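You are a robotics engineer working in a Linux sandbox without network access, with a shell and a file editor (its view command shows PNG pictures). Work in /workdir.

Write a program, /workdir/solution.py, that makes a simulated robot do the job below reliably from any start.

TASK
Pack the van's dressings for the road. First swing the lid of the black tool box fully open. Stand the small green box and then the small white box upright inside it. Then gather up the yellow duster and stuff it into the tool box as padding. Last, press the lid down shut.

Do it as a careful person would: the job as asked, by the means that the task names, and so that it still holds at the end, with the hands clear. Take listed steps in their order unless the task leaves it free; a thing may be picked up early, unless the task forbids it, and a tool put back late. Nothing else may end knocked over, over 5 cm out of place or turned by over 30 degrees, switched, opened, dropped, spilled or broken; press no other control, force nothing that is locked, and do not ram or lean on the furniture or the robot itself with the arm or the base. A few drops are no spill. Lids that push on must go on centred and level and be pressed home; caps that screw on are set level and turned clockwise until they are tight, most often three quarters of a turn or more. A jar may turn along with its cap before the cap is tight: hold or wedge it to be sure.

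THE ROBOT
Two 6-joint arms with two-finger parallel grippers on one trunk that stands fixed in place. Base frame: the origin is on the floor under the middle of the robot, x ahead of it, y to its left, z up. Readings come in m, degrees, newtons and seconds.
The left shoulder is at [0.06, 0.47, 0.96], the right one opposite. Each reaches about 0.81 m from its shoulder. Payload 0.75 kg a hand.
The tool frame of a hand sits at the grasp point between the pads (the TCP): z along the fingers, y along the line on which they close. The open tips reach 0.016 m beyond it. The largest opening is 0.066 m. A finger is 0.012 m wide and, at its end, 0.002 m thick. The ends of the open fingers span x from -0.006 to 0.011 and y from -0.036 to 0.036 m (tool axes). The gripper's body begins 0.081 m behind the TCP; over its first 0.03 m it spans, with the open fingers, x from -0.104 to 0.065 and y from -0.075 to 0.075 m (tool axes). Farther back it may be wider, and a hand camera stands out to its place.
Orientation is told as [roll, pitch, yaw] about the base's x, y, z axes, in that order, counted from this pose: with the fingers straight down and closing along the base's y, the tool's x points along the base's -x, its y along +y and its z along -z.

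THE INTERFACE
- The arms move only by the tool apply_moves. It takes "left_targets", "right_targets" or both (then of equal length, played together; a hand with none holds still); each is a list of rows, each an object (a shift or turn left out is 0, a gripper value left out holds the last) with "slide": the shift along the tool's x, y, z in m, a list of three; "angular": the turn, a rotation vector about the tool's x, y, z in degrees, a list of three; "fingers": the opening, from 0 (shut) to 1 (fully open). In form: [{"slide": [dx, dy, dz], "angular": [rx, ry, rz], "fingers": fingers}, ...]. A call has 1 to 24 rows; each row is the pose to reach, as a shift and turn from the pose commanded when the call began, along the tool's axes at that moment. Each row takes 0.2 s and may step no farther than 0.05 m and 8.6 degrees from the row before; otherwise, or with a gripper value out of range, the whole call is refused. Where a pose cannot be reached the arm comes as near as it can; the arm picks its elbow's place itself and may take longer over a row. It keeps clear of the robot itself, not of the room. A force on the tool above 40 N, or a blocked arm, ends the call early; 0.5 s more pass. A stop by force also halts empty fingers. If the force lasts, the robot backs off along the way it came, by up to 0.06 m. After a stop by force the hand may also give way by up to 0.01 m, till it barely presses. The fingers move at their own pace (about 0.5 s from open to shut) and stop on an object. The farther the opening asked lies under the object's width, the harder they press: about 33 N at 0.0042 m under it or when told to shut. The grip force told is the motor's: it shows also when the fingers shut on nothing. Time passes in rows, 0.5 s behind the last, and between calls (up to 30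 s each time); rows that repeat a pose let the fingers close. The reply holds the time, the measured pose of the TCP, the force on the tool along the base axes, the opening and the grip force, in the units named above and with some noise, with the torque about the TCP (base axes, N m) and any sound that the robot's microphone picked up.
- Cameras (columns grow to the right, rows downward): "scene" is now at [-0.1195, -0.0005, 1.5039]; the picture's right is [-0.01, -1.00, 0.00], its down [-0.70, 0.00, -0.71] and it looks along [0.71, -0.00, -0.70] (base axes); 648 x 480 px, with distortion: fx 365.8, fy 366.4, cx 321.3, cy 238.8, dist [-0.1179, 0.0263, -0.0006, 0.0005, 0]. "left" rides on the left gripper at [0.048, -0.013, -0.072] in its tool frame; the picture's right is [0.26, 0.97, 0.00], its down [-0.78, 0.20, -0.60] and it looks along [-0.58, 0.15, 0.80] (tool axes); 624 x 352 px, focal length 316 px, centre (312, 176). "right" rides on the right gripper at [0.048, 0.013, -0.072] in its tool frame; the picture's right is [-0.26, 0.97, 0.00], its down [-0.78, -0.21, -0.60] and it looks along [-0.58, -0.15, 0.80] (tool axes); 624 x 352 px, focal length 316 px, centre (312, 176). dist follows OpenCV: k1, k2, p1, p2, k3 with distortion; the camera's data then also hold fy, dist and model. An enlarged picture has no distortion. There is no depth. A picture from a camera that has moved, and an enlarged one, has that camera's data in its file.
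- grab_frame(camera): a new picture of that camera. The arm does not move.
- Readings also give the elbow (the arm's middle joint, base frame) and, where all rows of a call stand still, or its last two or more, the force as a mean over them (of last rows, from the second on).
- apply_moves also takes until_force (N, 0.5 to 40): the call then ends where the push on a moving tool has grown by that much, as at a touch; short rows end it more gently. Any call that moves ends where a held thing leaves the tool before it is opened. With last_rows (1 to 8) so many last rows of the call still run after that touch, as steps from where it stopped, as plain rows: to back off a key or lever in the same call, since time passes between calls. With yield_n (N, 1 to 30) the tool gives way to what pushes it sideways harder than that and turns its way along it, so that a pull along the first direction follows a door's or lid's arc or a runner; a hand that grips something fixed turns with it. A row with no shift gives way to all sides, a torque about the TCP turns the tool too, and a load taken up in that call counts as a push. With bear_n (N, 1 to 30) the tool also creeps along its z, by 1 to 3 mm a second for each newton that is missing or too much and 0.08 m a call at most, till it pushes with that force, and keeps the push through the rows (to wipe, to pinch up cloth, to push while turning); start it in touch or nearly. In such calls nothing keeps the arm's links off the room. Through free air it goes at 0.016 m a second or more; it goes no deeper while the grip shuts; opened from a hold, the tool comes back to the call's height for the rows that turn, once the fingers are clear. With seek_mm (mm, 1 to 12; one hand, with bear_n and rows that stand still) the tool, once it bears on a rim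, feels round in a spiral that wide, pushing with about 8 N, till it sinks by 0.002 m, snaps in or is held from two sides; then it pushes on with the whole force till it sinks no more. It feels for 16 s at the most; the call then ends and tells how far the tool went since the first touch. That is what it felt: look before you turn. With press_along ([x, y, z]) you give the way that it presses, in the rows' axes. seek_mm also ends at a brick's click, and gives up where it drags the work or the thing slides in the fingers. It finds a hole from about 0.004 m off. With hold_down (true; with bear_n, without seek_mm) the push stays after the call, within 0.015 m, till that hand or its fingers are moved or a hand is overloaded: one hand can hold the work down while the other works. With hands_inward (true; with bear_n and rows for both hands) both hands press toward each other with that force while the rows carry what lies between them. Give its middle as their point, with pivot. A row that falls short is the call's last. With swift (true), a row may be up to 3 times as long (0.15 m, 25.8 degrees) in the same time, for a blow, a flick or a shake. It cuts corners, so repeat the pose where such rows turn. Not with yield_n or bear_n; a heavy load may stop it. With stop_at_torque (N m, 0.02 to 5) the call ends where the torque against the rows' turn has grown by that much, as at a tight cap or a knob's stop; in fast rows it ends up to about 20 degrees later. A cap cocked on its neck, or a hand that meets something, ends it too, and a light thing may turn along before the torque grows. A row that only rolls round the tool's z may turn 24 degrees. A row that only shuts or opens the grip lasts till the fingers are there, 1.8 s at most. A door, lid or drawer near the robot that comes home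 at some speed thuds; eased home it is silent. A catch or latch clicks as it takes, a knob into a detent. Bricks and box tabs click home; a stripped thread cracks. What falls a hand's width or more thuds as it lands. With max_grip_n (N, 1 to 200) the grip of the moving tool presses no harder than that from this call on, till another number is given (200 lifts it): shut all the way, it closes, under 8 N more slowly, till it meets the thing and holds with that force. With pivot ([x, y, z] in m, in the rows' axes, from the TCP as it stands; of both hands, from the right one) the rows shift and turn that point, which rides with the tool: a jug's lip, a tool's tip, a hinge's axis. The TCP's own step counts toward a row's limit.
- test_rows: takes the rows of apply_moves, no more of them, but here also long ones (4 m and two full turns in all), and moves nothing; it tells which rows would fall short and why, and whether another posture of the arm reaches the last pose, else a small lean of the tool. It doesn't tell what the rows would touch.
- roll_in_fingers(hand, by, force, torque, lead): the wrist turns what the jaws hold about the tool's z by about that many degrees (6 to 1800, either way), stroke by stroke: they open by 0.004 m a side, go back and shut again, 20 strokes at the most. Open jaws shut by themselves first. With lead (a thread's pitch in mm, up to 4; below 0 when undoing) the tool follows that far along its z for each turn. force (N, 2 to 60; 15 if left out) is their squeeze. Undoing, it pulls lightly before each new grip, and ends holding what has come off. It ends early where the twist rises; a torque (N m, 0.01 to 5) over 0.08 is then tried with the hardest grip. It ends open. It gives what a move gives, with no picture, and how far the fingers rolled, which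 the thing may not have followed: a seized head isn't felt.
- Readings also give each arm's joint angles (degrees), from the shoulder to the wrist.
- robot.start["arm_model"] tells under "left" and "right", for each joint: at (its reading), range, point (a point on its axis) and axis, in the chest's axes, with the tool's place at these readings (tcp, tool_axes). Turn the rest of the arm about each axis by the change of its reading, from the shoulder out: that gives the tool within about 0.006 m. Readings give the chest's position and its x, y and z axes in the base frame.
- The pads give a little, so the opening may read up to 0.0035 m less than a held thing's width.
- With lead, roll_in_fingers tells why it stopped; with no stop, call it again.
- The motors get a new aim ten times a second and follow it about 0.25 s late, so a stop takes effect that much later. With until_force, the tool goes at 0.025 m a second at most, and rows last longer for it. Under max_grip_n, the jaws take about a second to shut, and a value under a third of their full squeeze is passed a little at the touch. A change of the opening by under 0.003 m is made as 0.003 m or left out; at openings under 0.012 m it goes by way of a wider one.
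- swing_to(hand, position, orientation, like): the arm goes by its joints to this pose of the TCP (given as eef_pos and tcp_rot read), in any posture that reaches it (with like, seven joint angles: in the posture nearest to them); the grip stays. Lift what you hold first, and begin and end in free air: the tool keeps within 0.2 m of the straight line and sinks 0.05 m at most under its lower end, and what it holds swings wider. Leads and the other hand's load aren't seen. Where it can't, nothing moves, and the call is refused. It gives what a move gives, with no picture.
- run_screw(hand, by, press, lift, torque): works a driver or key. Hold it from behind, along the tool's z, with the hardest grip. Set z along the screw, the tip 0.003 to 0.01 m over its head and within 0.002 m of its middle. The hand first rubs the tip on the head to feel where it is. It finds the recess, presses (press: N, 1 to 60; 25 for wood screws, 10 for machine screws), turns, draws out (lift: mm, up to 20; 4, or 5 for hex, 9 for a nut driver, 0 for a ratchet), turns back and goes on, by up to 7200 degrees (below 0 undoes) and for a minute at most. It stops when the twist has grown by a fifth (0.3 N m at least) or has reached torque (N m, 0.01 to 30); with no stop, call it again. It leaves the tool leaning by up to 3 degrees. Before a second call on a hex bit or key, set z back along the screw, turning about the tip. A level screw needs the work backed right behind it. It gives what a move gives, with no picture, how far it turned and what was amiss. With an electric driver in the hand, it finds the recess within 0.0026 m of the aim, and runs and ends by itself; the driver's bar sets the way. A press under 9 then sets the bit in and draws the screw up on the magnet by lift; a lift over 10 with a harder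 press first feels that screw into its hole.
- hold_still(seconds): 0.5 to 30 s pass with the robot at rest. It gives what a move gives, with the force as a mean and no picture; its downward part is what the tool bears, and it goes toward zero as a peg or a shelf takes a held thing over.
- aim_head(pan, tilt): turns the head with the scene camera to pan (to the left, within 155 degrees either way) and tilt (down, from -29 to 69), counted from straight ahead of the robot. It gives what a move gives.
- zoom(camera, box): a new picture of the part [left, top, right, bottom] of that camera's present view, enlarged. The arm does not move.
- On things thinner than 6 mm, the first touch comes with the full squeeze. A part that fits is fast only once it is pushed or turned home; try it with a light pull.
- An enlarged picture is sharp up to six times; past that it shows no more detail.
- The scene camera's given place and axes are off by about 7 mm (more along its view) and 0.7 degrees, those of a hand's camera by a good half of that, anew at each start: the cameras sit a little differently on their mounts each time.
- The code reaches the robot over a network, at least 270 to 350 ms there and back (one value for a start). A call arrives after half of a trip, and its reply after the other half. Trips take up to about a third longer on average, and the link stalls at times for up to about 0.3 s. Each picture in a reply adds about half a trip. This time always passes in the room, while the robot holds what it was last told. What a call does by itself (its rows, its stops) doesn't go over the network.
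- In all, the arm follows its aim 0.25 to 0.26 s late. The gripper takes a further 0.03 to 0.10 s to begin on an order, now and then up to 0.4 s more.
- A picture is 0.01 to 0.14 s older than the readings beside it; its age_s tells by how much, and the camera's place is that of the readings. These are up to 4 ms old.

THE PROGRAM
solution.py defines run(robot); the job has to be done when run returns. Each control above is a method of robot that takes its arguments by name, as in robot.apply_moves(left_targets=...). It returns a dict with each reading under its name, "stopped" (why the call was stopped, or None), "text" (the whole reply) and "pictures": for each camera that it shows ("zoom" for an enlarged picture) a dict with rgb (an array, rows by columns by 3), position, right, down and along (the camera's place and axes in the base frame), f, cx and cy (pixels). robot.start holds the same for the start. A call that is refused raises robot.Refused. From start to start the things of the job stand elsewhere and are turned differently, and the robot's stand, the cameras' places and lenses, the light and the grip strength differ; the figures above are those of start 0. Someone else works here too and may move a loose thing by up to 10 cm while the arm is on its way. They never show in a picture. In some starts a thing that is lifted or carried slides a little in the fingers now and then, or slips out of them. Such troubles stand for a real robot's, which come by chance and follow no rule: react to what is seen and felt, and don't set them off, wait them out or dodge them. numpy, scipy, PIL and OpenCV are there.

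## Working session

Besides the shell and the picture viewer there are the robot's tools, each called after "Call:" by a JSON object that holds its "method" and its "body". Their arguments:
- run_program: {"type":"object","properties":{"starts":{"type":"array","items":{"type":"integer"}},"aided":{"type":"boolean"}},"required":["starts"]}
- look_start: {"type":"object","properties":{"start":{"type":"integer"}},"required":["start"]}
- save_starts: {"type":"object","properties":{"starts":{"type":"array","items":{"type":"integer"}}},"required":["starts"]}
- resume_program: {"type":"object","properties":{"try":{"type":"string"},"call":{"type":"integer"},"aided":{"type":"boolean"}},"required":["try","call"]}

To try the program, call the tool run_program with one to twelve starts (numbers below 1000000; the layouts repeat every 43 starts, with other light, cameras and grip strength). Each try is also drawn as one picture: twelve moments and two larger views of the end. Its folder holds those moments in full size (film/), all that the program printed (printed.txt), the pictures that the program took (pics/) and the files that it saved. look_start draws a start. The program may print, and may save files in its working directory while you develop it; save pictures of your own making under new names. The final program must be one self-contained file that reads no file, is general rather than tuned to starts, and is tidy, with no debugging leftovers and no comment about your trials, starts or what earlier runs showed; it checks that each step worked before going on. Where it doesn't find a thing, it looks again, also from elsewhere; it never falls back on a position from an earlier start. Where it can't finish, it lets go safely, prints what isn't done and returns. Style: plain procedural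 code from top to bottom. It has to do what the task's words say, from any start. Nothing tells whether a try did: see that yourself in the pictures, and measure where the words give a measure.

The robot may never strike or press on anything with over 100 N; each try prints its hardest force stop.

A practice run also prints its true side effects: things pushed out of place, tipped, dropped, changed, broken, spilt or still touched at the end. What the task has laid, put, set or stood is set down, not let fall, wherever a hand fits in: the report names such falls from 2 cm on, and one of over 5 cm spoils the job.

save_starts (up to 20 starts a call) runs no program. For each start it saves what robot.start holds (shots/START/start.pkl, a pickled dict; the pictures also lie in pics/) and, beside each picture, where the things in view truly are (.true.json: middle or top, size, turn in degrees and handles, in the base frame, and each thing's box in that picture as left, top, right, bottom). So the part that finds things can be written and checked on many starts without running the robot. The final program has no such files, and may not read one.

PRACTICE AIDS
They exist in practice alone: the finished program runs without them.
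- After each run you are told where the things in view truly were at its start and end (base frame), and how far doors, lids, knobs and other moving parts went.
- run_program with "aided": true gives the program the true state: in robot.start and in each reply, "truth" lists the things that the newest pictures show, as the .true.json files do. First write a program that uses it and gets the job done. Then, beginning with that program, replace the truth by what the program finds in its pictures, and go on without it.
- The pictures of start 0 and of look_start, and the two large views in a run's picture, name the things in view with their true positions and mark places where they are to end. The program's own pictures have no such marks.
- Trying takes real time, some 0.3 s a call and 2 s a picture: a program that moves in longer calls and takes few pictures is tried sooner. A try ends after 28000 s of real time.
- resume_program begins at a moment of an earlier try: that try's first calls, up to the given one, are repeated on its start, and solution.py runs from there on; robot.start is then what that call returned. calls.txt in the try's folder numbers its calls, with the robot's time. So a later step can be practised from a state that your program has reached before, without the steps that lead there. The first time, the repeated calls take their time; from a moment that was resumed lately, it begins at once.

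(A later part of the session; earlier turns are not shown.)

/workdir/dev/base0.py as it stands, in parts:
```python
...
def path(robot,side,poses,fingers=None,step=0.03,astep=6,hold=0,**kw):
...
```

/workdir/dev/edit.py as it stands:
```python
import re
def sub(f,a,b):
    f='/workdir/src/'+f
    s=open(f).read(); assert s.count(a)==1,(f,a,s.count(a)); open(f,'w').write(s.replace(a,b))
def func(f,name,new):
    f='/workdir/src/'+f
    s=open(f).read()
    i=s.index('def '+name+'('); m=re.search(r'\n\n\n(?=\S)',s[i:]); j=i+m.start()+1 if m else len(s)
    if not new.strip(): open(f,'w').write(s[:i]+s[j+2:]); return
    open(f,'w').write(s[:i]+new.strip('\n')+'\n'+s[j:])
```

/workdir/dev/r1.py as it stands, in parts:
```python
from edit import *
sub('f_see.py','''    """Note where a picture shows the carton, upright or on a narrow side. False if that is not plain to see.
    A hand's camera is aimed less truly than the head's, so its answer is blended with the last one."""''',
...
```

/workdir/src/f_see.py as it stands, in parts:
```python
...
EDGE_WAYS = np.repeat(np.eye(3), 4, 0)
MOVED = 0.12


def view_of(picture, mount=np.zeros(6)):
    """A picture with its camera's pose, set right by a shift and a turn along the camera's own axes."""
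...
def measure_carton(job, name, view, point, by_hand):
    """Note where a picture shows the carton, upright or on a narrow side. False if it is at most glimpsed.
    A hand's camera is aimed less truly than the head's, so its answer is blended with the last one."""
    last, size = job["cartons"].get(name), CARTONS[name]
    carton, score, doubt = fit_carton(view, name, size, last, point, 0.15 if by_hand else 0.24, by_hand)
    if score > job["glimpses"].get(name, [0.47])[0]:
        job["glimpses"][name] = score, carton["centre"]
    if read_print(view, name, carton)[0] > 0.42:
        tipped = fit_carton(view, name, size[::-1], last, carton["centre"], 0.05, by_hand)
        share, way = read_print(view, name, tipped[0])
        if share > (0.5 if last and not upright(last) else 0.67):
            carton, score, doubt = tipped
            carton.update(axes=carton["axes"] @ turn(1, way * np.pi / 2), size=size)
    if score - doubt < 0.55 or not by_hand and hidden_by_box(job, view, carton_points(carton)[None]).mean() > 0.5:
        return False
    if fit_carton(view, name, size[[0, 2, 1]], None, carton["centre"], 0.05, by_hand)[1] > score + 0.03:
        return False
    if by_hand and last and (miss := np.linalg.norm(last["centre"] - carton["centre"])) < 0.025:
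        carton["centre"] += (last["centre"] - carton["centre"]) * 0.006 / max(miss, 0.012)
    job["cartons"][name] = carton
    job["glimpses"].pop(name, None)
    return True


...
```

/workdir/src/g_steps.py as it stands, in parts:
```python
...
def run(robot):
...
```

```bash
cd /workdir/dev && cat brd.py; cat > brd2.py <<'E'
import pickle,glob,re,numpy as np,os,sys
for d in sorted(glob.glob('../runs/0[23]*')):
    if not os.path.exists(d+'/log.pkl'): continue
    L=pickle.load(open(d+'/log.pkl','rb'))
    first={};hist={}
    for i,e in enumerate(L):
        for t in e.get('truth',[]):
            if ('board' in t['name'] or 'key' in t['name'] or 'torch' in t['name']) and 'centre' in t:
                f=first.setdefault(t['name'],t)
                v=(round(1000*np.linalg.norm(np.array(t['centre'])-f['centre'])),round(t['yaw']-f['yaw']),round(t['tilt']-f['tilt']))
                h=hist.setdefault(t['name'],[])
                if not h or max(abs(np.array(h[-1][1])-v))>2: h.append((i+1,v))
    for n,h in hist.items():
        if max(max(abs(np.array(v))) for _,v in h)>7: print(d[-12:],'L',int(d.split('start')[1])%43,n,h[1:8],'...',h[-1])
E
python3 brd2.py | cut -c1-260
```

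```text
import pickle,sys,numpy as np
for r in sys.argv[1:]:
    L=pickle.load(open(r+'/log.pkl','rb')); first={}; last={}; ev=[]; tag=''
    for i,d in enumerate(L):
        for n in d['note']:
            if n.split()[0] in('TAKE','STAND','DROP','plan_lid_push','plan_lid_pinch','plan_lid_press','plan_look','plan_duster_lift','plan_box_shift'): tag=n.split()[0]
        for t in d.get('truth',[]):
            n=t['name']
            if 'centre' not in t or not any(k in n for k in('board','key','torch')): continue
            v=np.array([*np.array(t['centre'])*1e3,t['yaw']]); first.setdefault(n,v); last.setdefault(n,v)
            if np.abs(v-last[n]).max()>4: ev.append('%d(%s) %s %dmm %ddeg'%(i+1,tag,n[:8],np.linalg.norm((v-first[n])[:3]),(v-first[n])[3])); last[n]=v
    if ev: print(r[-12:],'L%d'%(int(r.split('start')[-1])%43),*ev,sep=' | ')
/020_start73 L 30 cleaning list board [(13, (18, 4, 0)), (22, (24, 0, 0))] ... (22, (24, 0, 0))
/021_start54 L 11 cleaning list board [(13, (17, -2, 0)), (21, (21, 0, 1)), (22, (24, 0, 0))] ... (22, (24, 0, 0))
/021_start85 L 42 cleaning list board [(13, (24, 0, 1))] ... (13, (24, 0, 1))
/022_start36 L 36 ramp key [(13, (20, 3, 29))] ... (13, (20, 3, 29))
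023_start145 L 16 cleaning list board [(12, (13, -1, 1)), (141, (9, 0, 1))] ... (141, (9, 0, 1))
023_start147 L 18 cleaning list board [(13, (12, 2, 1))] ... (13, (12, 2, 1))
024_start152 L 23 cleaning list board [(12, (18, 0, 1))] ... (12, (18, 0, 1))
024_start161 L 32 cleaning list board [(12, (10, -2, 1))] ... (12, (10, -2, 1))
026_start140 L 11 cleaning list board [(13, (16, -2, 0)), (19, (20, 0, 2)), (20, (24, 0, 0))] ... (20, (24, 0, 0))
027_start152 L 23 cleaning list board [(12, (18, 0, 1))] ... (12, (18, 0, 1))
027_start159 L 30 cleaning list board [(12, (19, 2, 0)), (19, (24, 0, 0))] ... (19, (24, 0, 0))
027_start162 L 33 cleaning list board [(14, (25, 15, 10)), (175, (1, 15, 2))] ... (175, (1, 15, 2))
027_start165 L 36 ramp key [(12, (15, 4, 31)), (188, (2, 1, 5))] ... (188, (2, 1, 5))
027_start166 L 37 cleaning list board [(12, (8, 10, 1))] ... (12, (8, 10, 1))
027_start167 L 38 cleaning list board [(13, (18, 3, 1))] ... (13, (18, 3, 1))
028_start119 L 33 cleaning list board [(14, (25, 16, 10)), (132, (1, 16, 2))] ... (132, (1, 16, 2))
028_start171 L 42 cleaning list board [(13, (24, 0, 1))] ... (13, (24, 0, 1))
029_start119 L 33 cleaning list board [(14, (25, 18, 9))] ... (14, (25, 18, 9))
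029_start152 L 23 cleaning list board [(12, (18, 0, 1))] ... (12, (18, 0, 1))
029_start166 L 37 cleaning list board [(12, (11, 8, 0))] ... (12, (11, 8, 0))
030_start119 L 33 cleaning list board [(15, (25, 18, 9))] ... (15, (25, 18, 9))
031_start135 L 6 ramp key [(12, (9, -5, 4)), (13, (6, -5, 2))] ... (13, (6, -5, 2))
031_start140 L 11 cleaning list board [(12, (19, 0, 1)), (18, (22, 0, 1))] ... (18, (22, 0, 1))
034_start226 L 11 cleaning list board [(12, (18, -1, 1)), (18, (22, 0, 1))] ... (18, (22, 0, 1))
034_start238 L 23 cleaning list board [(12, (15, 1, 0))] ... (12, (15, 1, 0))
038_start274 L 16 cleaning list board [(14, (10, 2, 1)), (163, (7, 1, 0))] ... (163, (7, 1, 0))
038_start291 L 33 cleaning list board [(14, (24, 17, 9)), (176, (1, 17, 3))] ... (176, (1, 17, 3))
038_start294 L 36 ramp key [(12, (21, 4, 30)), (169, (1, 4, 4))] ... (169, (1, 4, 4))
```

View /workdir/runs/038_start291/film.png

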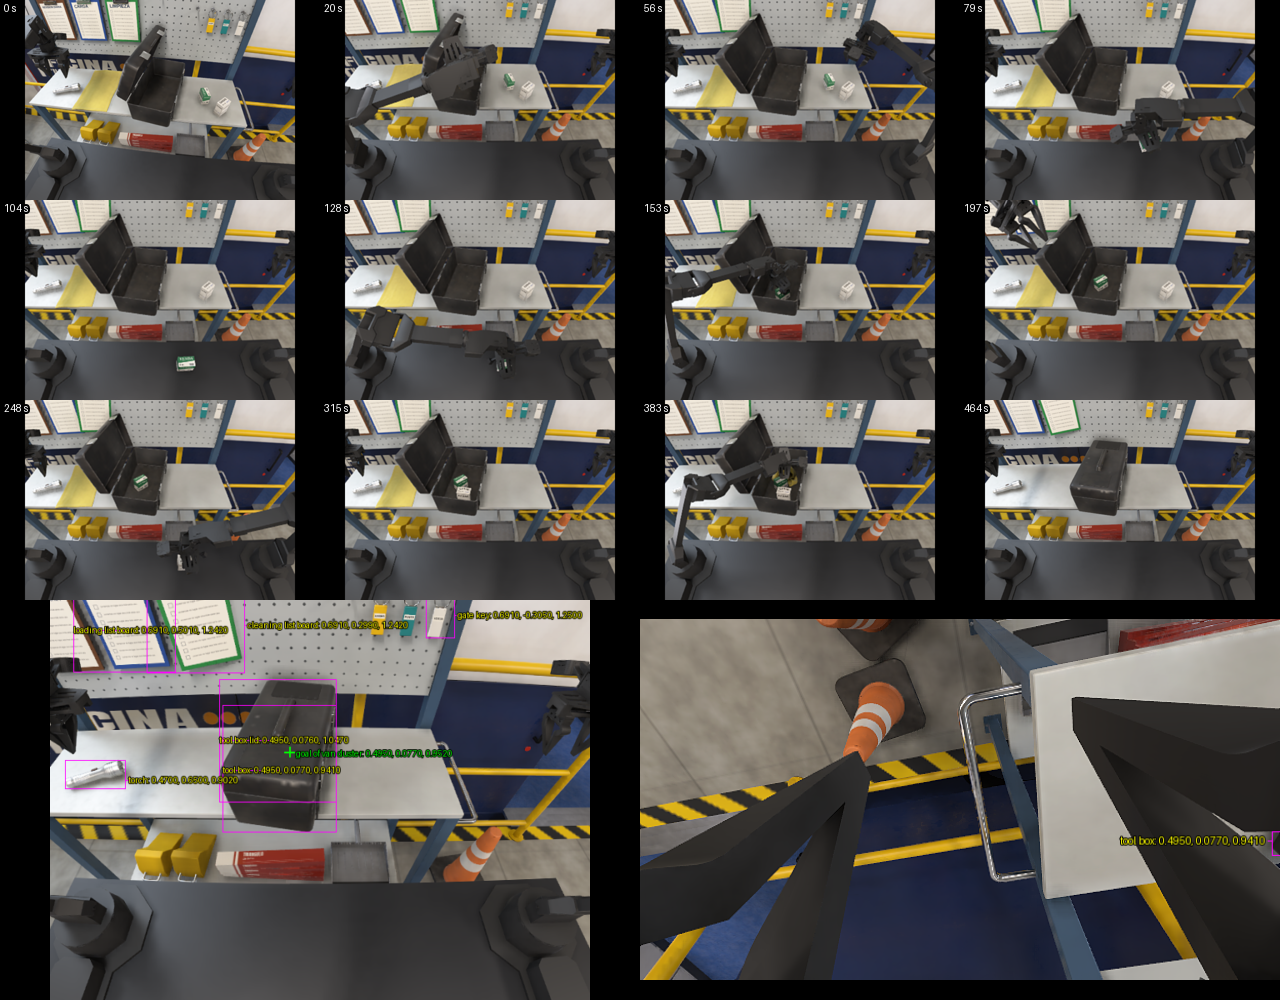

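```bash
cd /workdir/dev && cat > r5.py <<'E'
from edit import *
sub('f_see.py','''MOVED = 0.12
''','''MOVED = 0.12
GLIMPSED = 0.47
SEEN = 0.55
''')
sub('f_see.py','''    if score > job["glimpses"].get(name, [0.47])[0]:
''','''    best_glimpse, _ = job["glimpses"].get(name, (GLIMPSED, None))
    if score > best_glimpse:
''')
sub('f_see.py','''if score - doubt < 0.55 or''','''if score - doubt < SEEN or''')
E
python3 r5.py; cd /workdir && cat src/[a-g]_*.py > solution.py && python3 dev/lint.py solution.py; python3 -m pyflakes solution.py; wc solution.py; cp solution.py solution_v2.py; cat dev/rep2.py | head -40; cat dev/sheet.py | head -30; cat dev/dusterlooks.py | head -30
```

```text
unused globals set()
long [] lines 1724
 1724 10551 82425 solution.py
import pickle,sys,numpy as np
for r in sys.argv[1:]:
    L=pickle.load(open(r+'/log.pkl','rb')); out=[]; T={}
    for i,d in enumerate(L):
        for n in d['note']:
            w=n.split()
            if w[0]=='LAY': out.append('\n   LAY %s %s %s:'%tuple(w[1:4]))
            elif w[0] in('TAKE','STAND'): out.append('%d:%s%s%d'%(i+1,w[0][0],w[1][0],float(w[w.index('room')+1])*1e3))
            elif w[0]=='print': out.append('p%.2f'%float(w[2]))
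            elif w[-1]=='False': out.append('!'+w[0][:7])
            elif w[0]=='measure_carton': out.append('m%s(t%d)'%('U' if d['world']['cartons'][w[1]]['axes'][2,2]>.9 else 'L',T.get({'green':'bandage box','white':'gauze box'}[w[1]],{}).get('tilt',-1)))
        for t in d.get('truth',[]):
            if 'centre' in t: T[t['name']]=t
        if d.get('stopped'): out.append('STOP%d'%(i+1))
    print(r[-8:],*out,[T[k]['tilt'] for k in('bandage box','gauze box')],[l for l in open(r+'/printed.txt') if 'Not done' in l])
import sys,cv2,numpy as np
out=sys.argv[1];cols=int(sys.argv[2]);sc=float(sys.argv[3]);fs=sys.argv[4:]
ims=[]
for f in fs:
    im=cv2.imread(f); im=cv2.resize(im,None,fx=sc,fy=sc,interpolation=cv2.INTER_AREA if sc<1 else cv2.INTER_CUBIC)
    cv2.putText(im,f[-30:],(3,12),0,0.4,(0,0,255),1)
    ims.append(im)
H=max(i.shape[0] for i in ims);W=max(i.shape[1] for i in ims)
rows=(len(ims)+cols-1)//cols
S=np.zeros((rows*H,cols*W,3),np.uint8)
for k,im in enumerate(ims): S[k//cols*H:k//cols*H+im.shape[0],k%cols*W:k%cols*W+im.shape[1]]=im
cv2.imwrite(out,S)
_lower = lower_duster
_hold = call
def call(job, control, **a):
    r = _hold(job, control, **a)
    if control == 'hold_still': zoom_on(job, box_point(job["box"], 0.2 * UP), 0.6)
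    return r
def lower_duster(job, plan):
    note('DROP room', plan['room'], in_box_frame(job['box'], plan['poses'][-1][0]))
    r = _lower(job, plan)
    for x in (-0.07, 0.07):
        plan = plan_look(job, box_point(job["box"], [x, 0, 0.1]))
        if approach(job, plan, WIDEST):
            look(job, plan["side"])
    return r
python3.13: No module named pyflakes
```

Call:
{"method": "run_program", "body": {"starts": [430,431,432,433,434,435,436,437,438,439,440,441]}}

```text
start 430: the program ran to its end; ended at 284 s after 116 calls; force stops 0; side effects: none; picture: runs/039_start430/film.png
truly, at the start (base frame, m): tool box lid middle [0.363, 0.076, 1.12], turned to 68.0 degrees (shut 0.0, open 105.0); bandage box middle [0.404, -0.296, 0.912], turned -122.0 degrees; gauze box middle [0.35, -0.454, 0.92], turned 109.0 degrees; van duster middle [0.473, 0.35, 0.881], its own corners [[0.284, 0.446, 0.882], [0.296, 0.244, 0.881], [0.654, 0.26, 0.881], [0.643, 0.462, 0.881]], 100% lying open; tool box middle [0.443, 0.008, 0.941], turned 50.0 degrees; torch middle [0.42, 0.55, 0.902], turned -70.0 degrees; gate key middle [0.641, -0.405, 1.25], turned -90.0 degrees; loading list board middle [0.641, 0.4, 1.242], turned -90.0 degrees; kiosk key middle [0.641, -0.33, 1.25], turned -90.0 degrees; daily check board middle [0.641, 0.6, 1.242], turned -90.0 degrees; ramp key middle [0.641, -0.255, 1.25], turned -90.0 degrees; cleaning list board middle [0.641, 0.2, 1.242], turned -90.0 degrees
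truly, at the end (base frame, m): tool box lid middle [0.444, 0.007, 1.047], turned to -0.0 degrees (shut 0.0, open 105.0); van duster middle [0.491, 0.077, 0.901], its own corners [[0.428, 0.071, 0.885], [0.499, 0.127, 0.89], [0.497, 0.15, 0.892], [0.559, 0.038, 0.885]], 22% lying open; tool box middle [0.443, 0.008, 0.941], turned 50.0 degrees; torch middle [0.42, 0.55, 0.902], turned -70.0 degrees; gate key middle [0.641, -0.405, 1.25], turned -90.0 degrees; loading list board middle [0.641, 0.4, 1.242], turned -90.0 degrees; kiosk key middle [0.641, -0.33, 1.25], turned -90.0 degrees; daily check board middle [0.641, 0.6, 1.242], turned -90.0 degrees; ramp key middle [0.641, -0.255, 1.25], turned -90.0 degrees; cleaning list board middle [0.641, 0.2, 1.242], turned -90.0 degrees
truly, parts that move: tool box lid turns from 0 (shut) to 105 (open) degrees: 68 at the start, -0 to 105 on the way, -0 at the end

start 431: the program ran to its end; ended at 434 s after 173 calls; force stops 0; side effects: none; picture: runs/039_start431/film.png
truly, at the start (base frame, m): tool box lid middle [0.389, -0.006, 1.12], turned to 68.0 degrees (shut 0.0, open 105.0); bandage box middle [0.512, -0.235, 0.912], turned 176.0 degrees; gauze box middle [0.382, -0.324, 0.92], turned 174.0 degrees; van duster middle [0.523, 0.35, 0.881], its own corners [[0.334, 0.446, 0.882], [0.346, 0.244, 0.881], [0.704, 0.26, 0.881], [0.693, 0.462, 0.881]], 100% lying open; tool box middle [0.491, 0.019, 0.941], turned 104.0 degrees; torch middle [0.47, 0.55, 0.902], turned -70.0 degrees; gate key middle [0.691, -0.405, 1.25], turned -90.0 degrees; loading list board middle [0.691, 0.4, 1.242], turned -90.0 degrees; kiosk key middle [0.691, -0.33, 1.25], turned -90.0 degrees; daily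 check board middle [0.691, 0.6, 1.242], turned -90.0 degrees
truly, at the end (base frame, m): tool box lid middle [0.492, 0.019, 1.047], turned to -0.0 degrees (shut 0.0, open 105.0); gauze box middle [0.489, 0.071, 0.924], turned -60.0 degrees; van duster middle [0.456, 0.146, 0.903], its own corners [[0.392, 0.134, 0.885], [0.465, 0.097, 0.885], [0.498, 0.18, 0.886], [0.411, 0.13, 0.886]], 21% lying open; tool box middle [0.491, 0.019, 0.941], turned 104.0 degrees; torch middle [0.47, 0.55, 0.902], turned -70.0 degrees; gate key middle [0.691, -0.405, 1.25], turned -90.0 degrees; loading list board middle [0.691, 0.4, 1.242], turned -90.0 degrees; daily check board middle [0.691, 0.6, 1.242], turned -90.0 degrees; kiosk key middle [0.691, -0.33, 1.25], turned -90.0 degrees
truly, parts that move: tool box lid turns from 0 (shut) to 105 (open) degrees: 68 at the start, -0 to 105 on the way, -0 at the end

start 432: the program ran to its end; ended at 418 s after 171 calls; force stops 0; side effects: none; picture: runs/039_start432/film.png
truly, at the start (base frame, m): tool box lid middle [0.36, 0.029, 1.12], turned to 68.0 degrees (shut 0.0, open 105.0); bandage box middle [0.345, -0.209, 0.912], turned -14.0 degrees; gauze box middle [0.435, -0.362, 0.92], turned -110.0 degrees; van duster middle [0.473, 0.4, 0.881], its own corners [[0.284, 0.496, 0.882], [0.296, 0.294, 0.881], [0.654, 0.31, 0.881], [0.643, 0.512, 0.881]], 100% lying open; tool box middle [0.465, 0.041, 0.941], turned 96.0 degrees; torch middle [0.42, 0.6, 0.902], turned -70.0 degrees; loading list board middle [0.641, 0.45, 1.242], turned -90.0 degrees; gate key middle [0.641, -0.355, 1.25], turned -90.0 degrees; daily check board middle [0.641, 0.65, 1.242], turned -90.0 degrees; kiosk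 key middle [0.641, -0.28, 1.25], turned -90.0 degrees; cleaning list board middle [0.641, 0.25, 1.242], turned -90.0 degrees; ramp key middle [0.641, -0.205, 1.25], turned -90.0 degrees
truly, at the end (base frame, m): tool box lid middle [0.466, 0.041, 1.047], turned to -0.0 degrees (shut 0.0, open 105.0); tool box top [0.465, 0.041, 0.884], turned 96.0 degrees; gauze box middle [0.441, 0.063, 0.924], turned -97.0 degrees; van duster middle [0.475, -0.04, 0.904], its own corners [[0.485, 0.004, 0.886], [0.433, -0.046, 0.885], [0.558, -0.064, 0.885], [0.45, -0.004, 0.885]], 26% lying open; tool box middle [0.465, 0.041, 0.941], turned 96.0 degrees; torch middle [0.42, 0.6, 0.902], turned -70.0 degrees; loading list board middle [0.641, 0.45, 1.242], turned -90.0 degrees; gate key middle [0.641, -0.355, 1.25], turned -90.0 degrees; daily check board middle [0.641, 0.65, 1.242], turned -90.0 degrees; kiosk key middle [0.641, -0.28, 1.25], turned -90.0 degrees; cleaning list board middle [0.641, 0.25, 1.242], turned -90.0 degrees; ramp key middle [0.641, -0.205, 1.25], turned -90.0 degrees
truly, parts that move: tool box lid turns from 0 (shut) to 105 (open) degrees: 68 at the start, -0 to 105 on the way, -0 at the end

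start 433: the program ran to its end; ended at 388 s after 150 calls; force stops 0; side effects: none; picture: runs/039_start433/film.png
truly, at the start (base frame, m): tool box lid middle [0.368, -0.038, 1.12], turned to 68.0 degrees (shut 0.0, open 105.0); bandage box middle [0.273, -0.255, 0.912], turned 90.0 degrees; gauze box middle [0.3, -0.401, 0.92], turned 17.0 degrees; van duster middle [0.423, 0.35, 0.881], its own corners [[0.234, 0.446, 0.882], [0.246, 0.244, 0.881], [0.604, 0.26, 0.881], [0.593, 0.462, 0.881]], 100% lying open; tool box middle [0.473, -0.038, 0.941], turned 90.0 degrees; torch middle [0.37, 0.55, 0.902], turned -70.0 degrees; gate key middle [0.591, -0.405, 1.25], turned -90.0 degrees; loading list board middle [0.591, 0.4, 1.242], turned -90.0 degrees; daily check board middle [0.591, 0.6, 1.242], turned -90.0 degrees; kiosk key middle [0.591, -0.33, 1.25], turned -90.0 degrees; ramp key middle [0.591, -0.255, 1.25], turned -90.0 degrees; cleaning list board middle [0.591, 0.2, 1.242], turned -90.0 degrees
truly, at the end (base frame, m): tool box lid middle [0.474, -0.038, 1.047], turned to -0.0 degrees (shut 0.0, open 105.0); bandage box middle [0.45, -0.082, 0.916], turned 109.0 degrees; gauze box middle [0.457, 0.088, 0.924], turned -88.0 degrees; van duster middle [0.473, 0.009, 0.917], its own corners [[0.483, 0.115, 0.919], [0.437, 0.076, 0.887], [0.469, -0.066, 0.927], [0.485, 0.038, 0.885]], 22% lying open; tool box middle [0.473, -0.038, 0.941], turned 90.0 degrees; torch middle [0.37, 0.55, 0.902], turned -70.0 degrees; gate key middle [0.591, -0.405, 1.25], turned -90.0 degrees; loading list board middle [0.591, 0.4, 1.242], turned -90.0 degrees; kiosk key middle [0.591, -0.33, 1.25], turned -90.0 degrees; daily check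 board middle [0.591, 0.6, 1.242], turned -90.0 degrees; ramp key middle [0.591, -0.255, 1.25], turned -90.0 degrees; cleaning list board middle [0.591, 0.2, 1.242], turned -90.0 degrees
truly, parts that move: tool box lid turns from 0 (shut) to 105 (open) degrees: 68 at the start, -0 to 105 on the way, -0 at the end

start 434: the program ran to its end; ended at 333 s after 128 calls; force stops 0; side effects: none; picture: runs/039_start434/film.png
truly, at the start (base frame, m): tool box lid middle [0.352, 0.108, 1.12], turned to 68.0 degrees (shut 0.0, open 105.0); bandage box middle [0.33, -0.278, 0.912], turned -96.0 degrees; gauze box middle [0.39, -0.357, 0.92], turned -174.0 degrees; van duster middle [0.473, 0.4, 0.881], its own corners [[0.284, 0.496, 0.882], [0.296, 0.294, 0.881], [0.654, 0.31, 0.881], [0.643, 0.512, 0.881]], 100% lying open; tool box middle [0.439, 0.048, 0.941], turned 55.0 degrees; torch middle [0.42, 0.6, 0.902], turned -70.0 degrees; loading list board middle [0.641, 0.45, 1.242], turned -90.0 degrees; gate key middle [0.641, -0.355, 1.25], turned -90.0 degrees; kiosk key middle [0.641, -0.28, 1.25], turned -90.0 degrees; daily check board middle [0.641, 0.65, 1.242], turned -90.0 degrees; cleaning list board middle [0.641, 0.25, 1.242], turned -90.0 degrees; ramp key middle [0.641, -0.205, 1.25], turned -90.0 degrees
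truly, at the end (base frame, m): tool box lid middle [0.441, 0.047, 1.047], turned to -0.0 degrees (shut 0.0, open 105.0); bandage box middle [0.407, -0.023, 0.916], turned 26.0 degrees; gauze box middle [0.427, 0.068, 0.924], turned -111.0 degrees; van duster middle [0.496, 0.164, 0.9], its own corners [[0.548, 0.09, 0.886], [0.464, 0.075, 0.885], [0.453, 0.226, 0.896], [0.462, 0.158, 0.91]], 24% lying open; tool box middle [0.44, 0.048, 0.941], turned 55.0 degrees; torch middle [0.42, 0.6, 0.902], turned -70.0 degrees; loading list board middle [0.641, 0.45, 1.242], turned -90.0 degrees; gate key middle [0.641, -0.355, 1.25], turned -90.0 degrees; kiosk key middle [0.641, -0.28, 1.25], turned -90.0 degrees; daily check board middle [0.641, 0.65, 1.242], turned -90.0 degrees; cleaning list board middle [0.641, 0.25, 1.242], turned -90.0 degrees; ramp key middle [0.641, -0.205, 1.25], turned -90.0 degrees
truly, parts that move: tool box lid turns from 0 (shut) to 105 (open) degrees: 68 at the start, -0 to 105 on the way, -0 at the end

start 435: the program ran to its end; ended at 436 s after 186 calls; force stops 0; side effects: none; picture: runs/039_start435/film.png
truly, at the start (base frame, m): tool box lid middle [0.344, 0.063, 1.12], turned to 68.0 degrees (shut 0.0, open 105.0); bandage box middle [0.43, -0.209, 0.912], turned 154.0 degrees; gauze box middle [0.455, -0.408, 0.92], turned 110.0 degrees; van duster middle [0.473, 0.4, 0.881], its own corners [[0.284, 0.496, 0.882], [0.296, 0.294, 0.881], [0.654, 0.31, 0.881], [0.643, 0.512, 0.881]], 100% lying open; tool box middle [0.449, 0.059, 0.941], turned 88.0 degrees; torch middle [0.42, 0.6, 0.902], turned -70.0 degrees; loading list board middle [0.641, 0.45, 1.242], turned -90.0 degrees; gate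 key middle [0.641, -0.355, 1.25], turned -90.0 degrees; daily check board middle [0.641, 0.65, 1.242], turned -90.0 degrees; kiosk key middle [0.641, -0.28, 1.25], turned -90.0 degrees; cleaning list board middle [0.641, 0.25, 1.242], turned -90.0 degrees; ramp key middle [0.641, -0.205, 1.25], turned -90.0 degrees
truly, at the end (base frame, m): tool box lid middle [0.45, 0.059, 1.047], turned to -0.0 degrees (shut 0.0, open 105.0); bandage box middle [0.47, 0.194, 0.916], turned -97.0 degrees; tool box top [0.449, 0.059, 0.884], turned 88.0 degrees; gauze box middle [0.458, -0.007, 0.924], turned 72.0 degrees; van duster middle [0.443, 0.071, 0.912], its own corners [[0.419, 0.153, 0.886], [0.402, 0.058, 0.886], [0.435, -0.011, 0.913], [0.49, 0.02, 0.885]], 24% lying open; tool box middle [0.449, 0.059, 0.941], turned 88.0 degrees; torch middle [0.42, 0.6, 0.902], turned -70.0 degrees; loading list board middle [0.641, 0.45, 1.242], turned -90.0 degrees; gate key middle [0.641, -0.355, 1.25], turned -90.0 degrees; daily check board middle [0.641, 0.65, 1.242], turned -90.0 degrees; kiosk key middle [0.641, -0.28, 1.25], turned -90.0 degrees; cleaning list board middle [0.641, 0.25, 1.242], turned -90.0 degrees; ramp key middle [0.641, -0.205, 1.25], turned -90.0 degrees
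truly, parts that move: tool box lid turns from 0 (shut) to 105 (open) degrees: 68 at the start, -0 to 105 on the way, -0 at the end

start 436: the program ran to its end; ended at 486 s after 198 calls; force stops 0; side effects: none; picture: runs/039_start436/film.png
truly, at the start (base frame, m): tool box lid middle [0.397, -0.065, 1.12], turned to 68.0 degrees (shut 0.0, open 105.0); bandage box middle [0.348, -0.142, 0.912], turned 53.0 degrees; tool box top [0.391, 0.04, 0.884], turned -177.0 degrees; gauze box middle [0.405, -0.308, 0.92], turned 141.0 degrees; van duster middle [0.423, 0.45, 0.881], its own corners [[0.234, 0.546, 0.882], [0.246, 0.344, 0.881], [0.604, 0.36, 0.881], [0.593, 0.562, 0.881]], 100% lying open; tool box middle [0.391, 0.04, 0.941], turned -177.0 degrees; loading list board middle [0.591, 0.5, 1.242], turned -90.0 degrees; torch middle [0.37, 0.65, 0.902], turned -70.0 degrees; gate key middle [0.591, -0.305, 1.25], turned -90.0 degrees; cleaning list board middle [0.591, 0.3, 1.242], turned -90.0 degrees; daily check board middle [0.591, 0.7, 1.242], turned -90.0 degrees; kiosk key middle [0.591, -0.23, 1.25], turned -90.0 degrees; ramp key middle [0.591, -0.155, 1.25], turned -90.0 degrees
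truly, at the end (base frame, m): tool box lid middle [0.391, 0.041, 1.047], turned to -0.0 degrees (shut 0.0, open 105.0); tool box top [0.391, 0.04, 0.884], turned -177.0 degrees; gauze box middle [0.362, 0.025, 0.924], turned -43.0 degrees; van duster middle [0.471, 0.054, 0.907], its own corners [[0.487, 0.057, 0.887], [0.422, 0.024, 0.888], [0.527, 0.02, 0.889], [0.419, 0.132, 0.886]], 27% lying open; tool box middle [0.391, 0.04, 0.941], turned -177.0 degrees; loading list board middle [0.591, 0.5, 1.242], turned -90.0 degrees; torch middle [0.37, 0.65, 0.902], turned -70.0 degrees; gate key middle [0.591, -0.305, 1.25], turned -90.0 degrees; cleaning list board middle [0.591, 0.3, 1.242], turned -90.0 degrees; daily check board middle [0.591, 0.7, 1.242], turned -90.0 degrees; kiosk key middle [0.591, -0.23, 1.25], turned -90.0 degrees; ramp key middle [0.591, -0.155, 1.25], turned -91.0 degrees
truly, parts that move: tool box lid turns from 0 (shut) to 105 (open) degrees: 68 at the start, -0 to 105 on the way, -0 at the end

start 437: the program ran to its end; ended at 323 s after 130 calls; force stops 0; side effects: none; picture: runs/039_start437/film.png
truly, at the start (base frame, m): tool box lid middle [0.505, -0.04, 1.12], turned to 68.0 degrees (shut 0.0, open 105.0); bandage box middle [0.339, -0.289, 0.912], turned 141.0 degrees; tool box top [0.4, -0.04, 0.884], turned -90.0 degrees; gauze box middle [0.411, -0.398, 0.92], turned 153.0 degrees; van duster middle [0.473, 0.3, 0.881], its own corners [[0.284, 0.396, 0.882], [0.296, 0.194, 0.881], [0.654, 0.21, 0.881], [0.643, 0.412, 0.881]], 100% lying open; tool box middle [0.4, -0.04, 0.941], turned -90.0 degrees; torch middle [0.42, 0.5, 0.902], turned -70.0 degrees; gate key middle [0.641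, -0.455, 1.25], turned -90.0 degrees; kiosk key middle [0.641, -0.38, 1.25], turned -90.0 degrees; daily check board middle [0.641, 0.55, 1.242], turned -90.0 degrees; loading list board middle [0.641, 0.35, 1.242], turned -90.0 degrees; ramp key middle [0.641, -0.305, 1.25], turned -90.0 degrees
truly, at the end (base frame, m): tool box lid middle [0.396, -0.046, 1.047], turned to -0.0 degrees (shut 0.0, open 105.0); bandage box middle [0.429, -0.163, 0.916], turned -36.0 degrees; tool box top [0.397, -0.046, 0.884], turned -90.0 degrees; gauze box middle [0.412, -0.063, 0.924], turned -134.0 degrees; van duster middle [0.402, 0.026, 0.899], its own corners [[0.432, 0.06, 0.885], [0.379, 0.043, 0.887], [0.357, 0.002, 0.885], [0.454, -0.063, 0.905]], 25% lying open; tool box middle [0.397, -0.046, 0.941], turned -90.0 degrees; torch middle [0.42, 0.5, 0.902], turned -70.0 degrees; gate key middle [0.641, -0.455, 1.25], turned -90.0 degrees; daily check board middle [0.641, 0.55, 1.242], turned -90.0 degrees; kiosk key middle [0.641, -0.38, 1.25], turned -90.0 degrees; loading list board middle [0.641, 0.35, 1.242], turned -90.0 degrees; ramp key middle [0.641, -0.305, 1.25], turned -90.0 degrees
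truly, parts that move: tool box lid turns from 0 (shut) to 105 (open) degrees: 68 at the start, -0 to 105 on the way, -0 at the end

start 438: the program ran to its end; ended at 424 s after 170 calls; force stops 0; side effects: none; picture: runs/039_start438/film.png
truly, at the start (base frame, m): tool box lid middle [0.418, 0.092, 1.12], turned to 68.0 degrees (shut 0.0, open 105.0); bandage box middle [0.494, -0.302, 0.912], turned 175.0 degrees; gauze box middle [0.402, -0.267, 0.92], turned -50.0 degrees; van duster middle [0.523, 0.4, 0.881], its own corners [[0.334, 0.496, 0.882], [0.346, 0.294, 0.881], [0.704, 0.31, 0.881], [0.693, 0.512, 0.881]], 100% lying open; tool box middle [0.521, 0.071, 0.941], turned 78.0 degrees; torch middle [0.47, 0.6, 0.902], turned -70.0 degrees; loading list board middle [0.691, 0.45, 1.242], turned -90.0 degrees; gate key middle [0.691, -0.355, 1.25], turned -90.0 degrees; kiosk key middle [0.691, -0.28, 1.25], turned -90.0 degrees; daily check board middle [0.691, 0.65, 1.242], turned -90.0 degrees
truly, at the end (base frame, m): tool box lid middle [0.523, 0.071, 1.047], turned to -0.0 degrees (shut 0.0, open 105.0); bandage box middle [0.531, 0.001, 0.916], turned 49.0 degrees; tool box top [0.522, 0.071, 0.884], turned 78.0 degrees; gauze box middle [0.514, 0.2, 0.924], turned -95.0 degrees; van duster middle [0.56, 0.127, 0.906], its own corners [[0.532, 0.136, 0.885], [0.483, 0.11, 0.885], [0.512, 0.065, 0.886], [0.618, 0.115, 0.887]], 27% lying open; tool box middle [0.522, 0.071, 0.941], turned 78.0 degrees; torch middle [0.47, 0.6, 0.902], turned -70.0 degrees; loading list board middle [0.691, 0.45, 1.242], turned -90.0 degrees; gate key middle [0.691, -0.355, 1.25], turned -90.0 degrees; kiosk key middle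 [0.691, -0.28, 1.25], turned -90.0 degrees; daily check board middle [0.691, 0.65, 1.242], turned -90.0 degrees
truly, parts that move: tool box lid turns from 0 (shut) to 105 (open) degrees: 68 at the start, -0 to 105 on the way, -0 at the end

start 439: the program ran to its end; ended at 377 s after 155 calls; force stops 0; side effects: none; picture: runs/039_start439/film.png
truly, at the start (base frame, m): tool box lid middle [0.338, 0.043, 1.12], turned to 68.0 degrees (shut 0.0, open 105.0); bandage box middle [0.383, -0.354, 0.912], turned 176.0 degrees; gauze box middle [0.397, -0.222, 0.92], turned -93.0 degrees; van duster middle [0.473, 0.4, 0.881], its own corners [[0.284, 0.496, 0.882], [0.296, 0.294, 0.881], [0.654, 0.31, 0.881], [0.643, 0.512, 0.881]], 100% lying open; tool box middle [0.443, 0.042, 0.941], turned 89.0 degrees; torch middle [0.42, 0.6, 0.902], turned -70.0 degrees; loading list board middle [0.641, 0.45, 1.242], turned -90.0 degrees; gate key middle [0.641, -0.355, 1.25], turned -90.0 degrees; kiosk key middle [0.641, -0.28, 1.25], turned -90.0 degrees; daily check board middle [0.641, 0.65, 1.242], turned -90.0 degrees; cleaning list board middle [0.641, 0.25, 1.242], turned -90.0 degrees; ramp key middle [0.641, -0.205, 1.25], turned -90.0 degrees
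truly, at the end (base frame, m): tool box lid middle [0.445, 0.042, 1.047], turned to -0.0 degrees (shut 0.0, open 105.0); bandage box middle [0.441, 0.16, 0.916], turned -91.0 degrees; tool box top [0.444, 0.042, 0.884], turned 89.0 degrees; gauze box middle [0.464, -0.023, 0.924], turned -107.0 degrees; van duster middle [0.437, 0.074, 0.91], its own corners [[0.463, 0.179, 0.885], [0.416, 0.127, 0.885], [0.39, 0.052, 0.891], [0.496, 0.085, 0.885]], 22% lying open; tool box middle [0.444, 0.042, 0.941], turned 89.0 degrees; torch middle [0.42, 0.6, 0.902], turned -70.0 degrees; loading list board middle [0.641, 0.45, 1.242], turned -90.0 degrees; gate key middle [0.641, -0.355, 1.25], turned -90.0 degrees; kiosk key middle [0.641, -0.28, 1.25], turned -90.0 degrees; daily check board middle [0.641, 0.65, 1.242], turned -90.0 degrees; cleaning list board middle [0.641, 0.25, 1.242], turned -90.0 degrees; ramp key middle [0.641, -0.205, 1.25], turned -90.0 degrees
truly, parts that move: tool box lid turns from 0 (shut) to 105 (open) degrees: 68 at the start, -0 to 105 on the way, -0 at the end

start 440: the program ran to its end; ended at 287 s after 114 calls; force stops 0; side effects: none; picture: runs/039_start440/film.png
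truly, at the start (base frame, m): tool box lid middle [0.293, 0.113, 1.12], turned to 68.0 degrees (shut 0.0, open 105.0); bandage box middle [0.341, -0.212, 0.912], turned 7.0 degrees; gauze box middle [0.383, -0.288, 0.92], turned -63.0 degrees; van duster middle [0.473, 0.45, 0.881], its own corners [[0.284, 0.546, 0.882], [0.296, 0.344, 0.881], [0.654, 0.36, 0.881], [0.643, 0.562, 0.881]], 100% lying open; tool box middle [0.396, 0.09, 0.941], turned 78.0 degrees; torch middle [0.42, 0.65, 0.902], turned -70.0 degrees; loading list board middle [0.641, 0.5, 1.242], turned -90.0 degrees; gate key middle [0.641, -0.305, 1.25], turned -90.0 degrees; cleaning list board middle [0.641, 0.3, 1.242], turned -90.0 degrees; daily check board middle [0.641, 0.7, 1.242], turned -90.0 degrees; kiosk key middle [0.641, -0.23, 1.25], turned -90.0 degrees
truly, at the end (base frame, m): tool box lid middle [0.397, 0.09, 1.047], turned to -0.0 degrees (shut 0.0, open 105.0); bandage box middle [0.367, -0.032, 0.916], turned 80.0 degrees; tool box top [0.396, 0.09, 0.884], turned 78.0 degrees; gauze box middle [0.408, 0.068, 0.924], turned 65.0 degrees; van duster middle [0.416, 0.153, 0.905], its own corners [[0.353, 0.189, 0.886], [0.345, 0.161, 0.885], [0.394, 0.106, 0.885], [0.431, 0.192, 0.885]], 20% lying open; tool box middle [0.396, 0.09, 0.941], turned 78.0 degrees; torch middle [0.42, 0.65, 0.902], turned -70.0 degrees; loading list board middle [0.641, 0.5, 1.242], turned -90.0 degrees; gate key middle [0.641, -0.305, 1.25], turned -90.0 degrees; cleaning list board middle [0.641, 0.3, 1.242], turned -90.0 degrees; daily check board middle [0.641, 0.7, 1.242], turned -90.0 degrees; kiosk key middle [0.641, -0.23, 1.25], turned -90.0 degrees
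truly, parts that move: tool box lid turns from 0 (shut) to 105 (open) degrees: 68 at the start, -0 to 105 on the way, -0 at the end

start 441: the program ran to its end; ended at 377 s after 141 calls; force stops 0; side effects: none; picture: runs/039_start441/film.png
truly, at the start (base frame, m): tool box lid middle [0.492, 0.059, 1.12], turned to 68.0 degrees (shut 0.0, open 105.0); bandage box middle [0.352, -0.186, 0.912], turned 8.0 degrees; tool box top [0.387, 0.065, 0.884], turned -93.0 degrees; gauze box middle [0.261, -0.35, 0.92], turned -15.0 degrees; van duster middle [0.373, 0.4, 0.881], its own corners [[0.184, 0.496, 0.882], [0.196, 0.294, 0.881], [0.554, 0.31, 0.881], [0.543, 0.512, 0.881]], 100% lying open; tool box middle [0.387, 0.065, 0.941], turned -93.0 degrees; loading list board middle [0.541, 0.45, 1.242], turned -90.0 degrees; gate key middle [0.541, -0.355, 1.25], turned -90.0 degrees; torch middle [0.32, 0.6, 0.902], turned -70.0 degrees; daily check board middle [0.541, 0.65, 1.242], turned -90.0 degrees; kiosk key middle [0.541, -0.28, 1.25], turned -90.0 degrees; cleaning list board middle [0.541, 0.25, 1.242], turned -90.0 degrees; ramp key middle [0.541, -0.205, 1.25], turned -90.0 degrees
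truly, at the end (base frame, m): tool box lid middle [0.399, 0.065, 1.047], turned to -0.0 degrees (shut 0.0, open 105.0); bandage box middle [0.425, -0.04, 0.916], turned -15.0 degrees; tool box top [0.4, 0.065, 0.884], turned -92.0 degrees; gauze box middle [0.393, 0.053, 0.924], turned 89.0 degrees; van duster middle [0.39, 0.148, 0.901], its own corners [[0.452, 0.182, 0.887], [0.309, 0.149, 0.885], [0.405, 0.147, 0.885], [0.475, 0.121, 0.885]], 23% lying open; tool box middle [0.4, 0.065, 0.941], turned -92.0 degrees; loading list board middle [0.541, 0.45, 1.242], turned -90.0 degrees; gate key middle [0.541, -0.355, 1.25], turned -90.0 degrees; torch middle [0.32, 0.6, 0.902], turned -70.0 degrees; daily check board middle [0.541, 0.65, 1.242], turned -90.0 degrees; kiosk key middle [0.541, -0.28, 1.25], turned -90.0 degrees; cleaning list board middle [0.565, 0.25, 1.242], turned -90.0 degrees; ramp key middle [0.541, -0.205, 1.25], turned -90.0 degrees
truly, parts that move: tool box lid turns from 0 (shut) to 105 (open) degrees: 68 at the start, -0 to 104 on the way, -0 at the end
```

```bash
cd /workdir/dev && cat > fin.py <<'E'
import sys,glob,subprocess
fs=[]
for r in sys.argv[1:]:
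    d=glob.glob('../runs/*'+r)[-1]
    h=[f for f in sorted(glob.glob(d+'/pics/*.png')) if ('left' in f or 'right' in f) and '/000_' not in f]
    fs+=h[-3:]
    print(d,open(d+'/printed.txt').read().strip())
subprocess.run(['python3','sheet.py','/tmp/s.jpg','3','0.6']+fs)
E
python3 fin.py 039_start430 039_start431 039_start432 039_start436; cat ../runs/039_*/printed.txt; head -5 ../runs/039_start430/calls.txt
```

```text
../runs/039_start430 
../runs/039_start431 
../runs/039_start432 
../runs/039_start436 
1 0.9 s swing_to
2 1.9 s swing_to
3 3.6 s aim_head
4 4.0 s grab_frame
5 6.1 s aim_head
```

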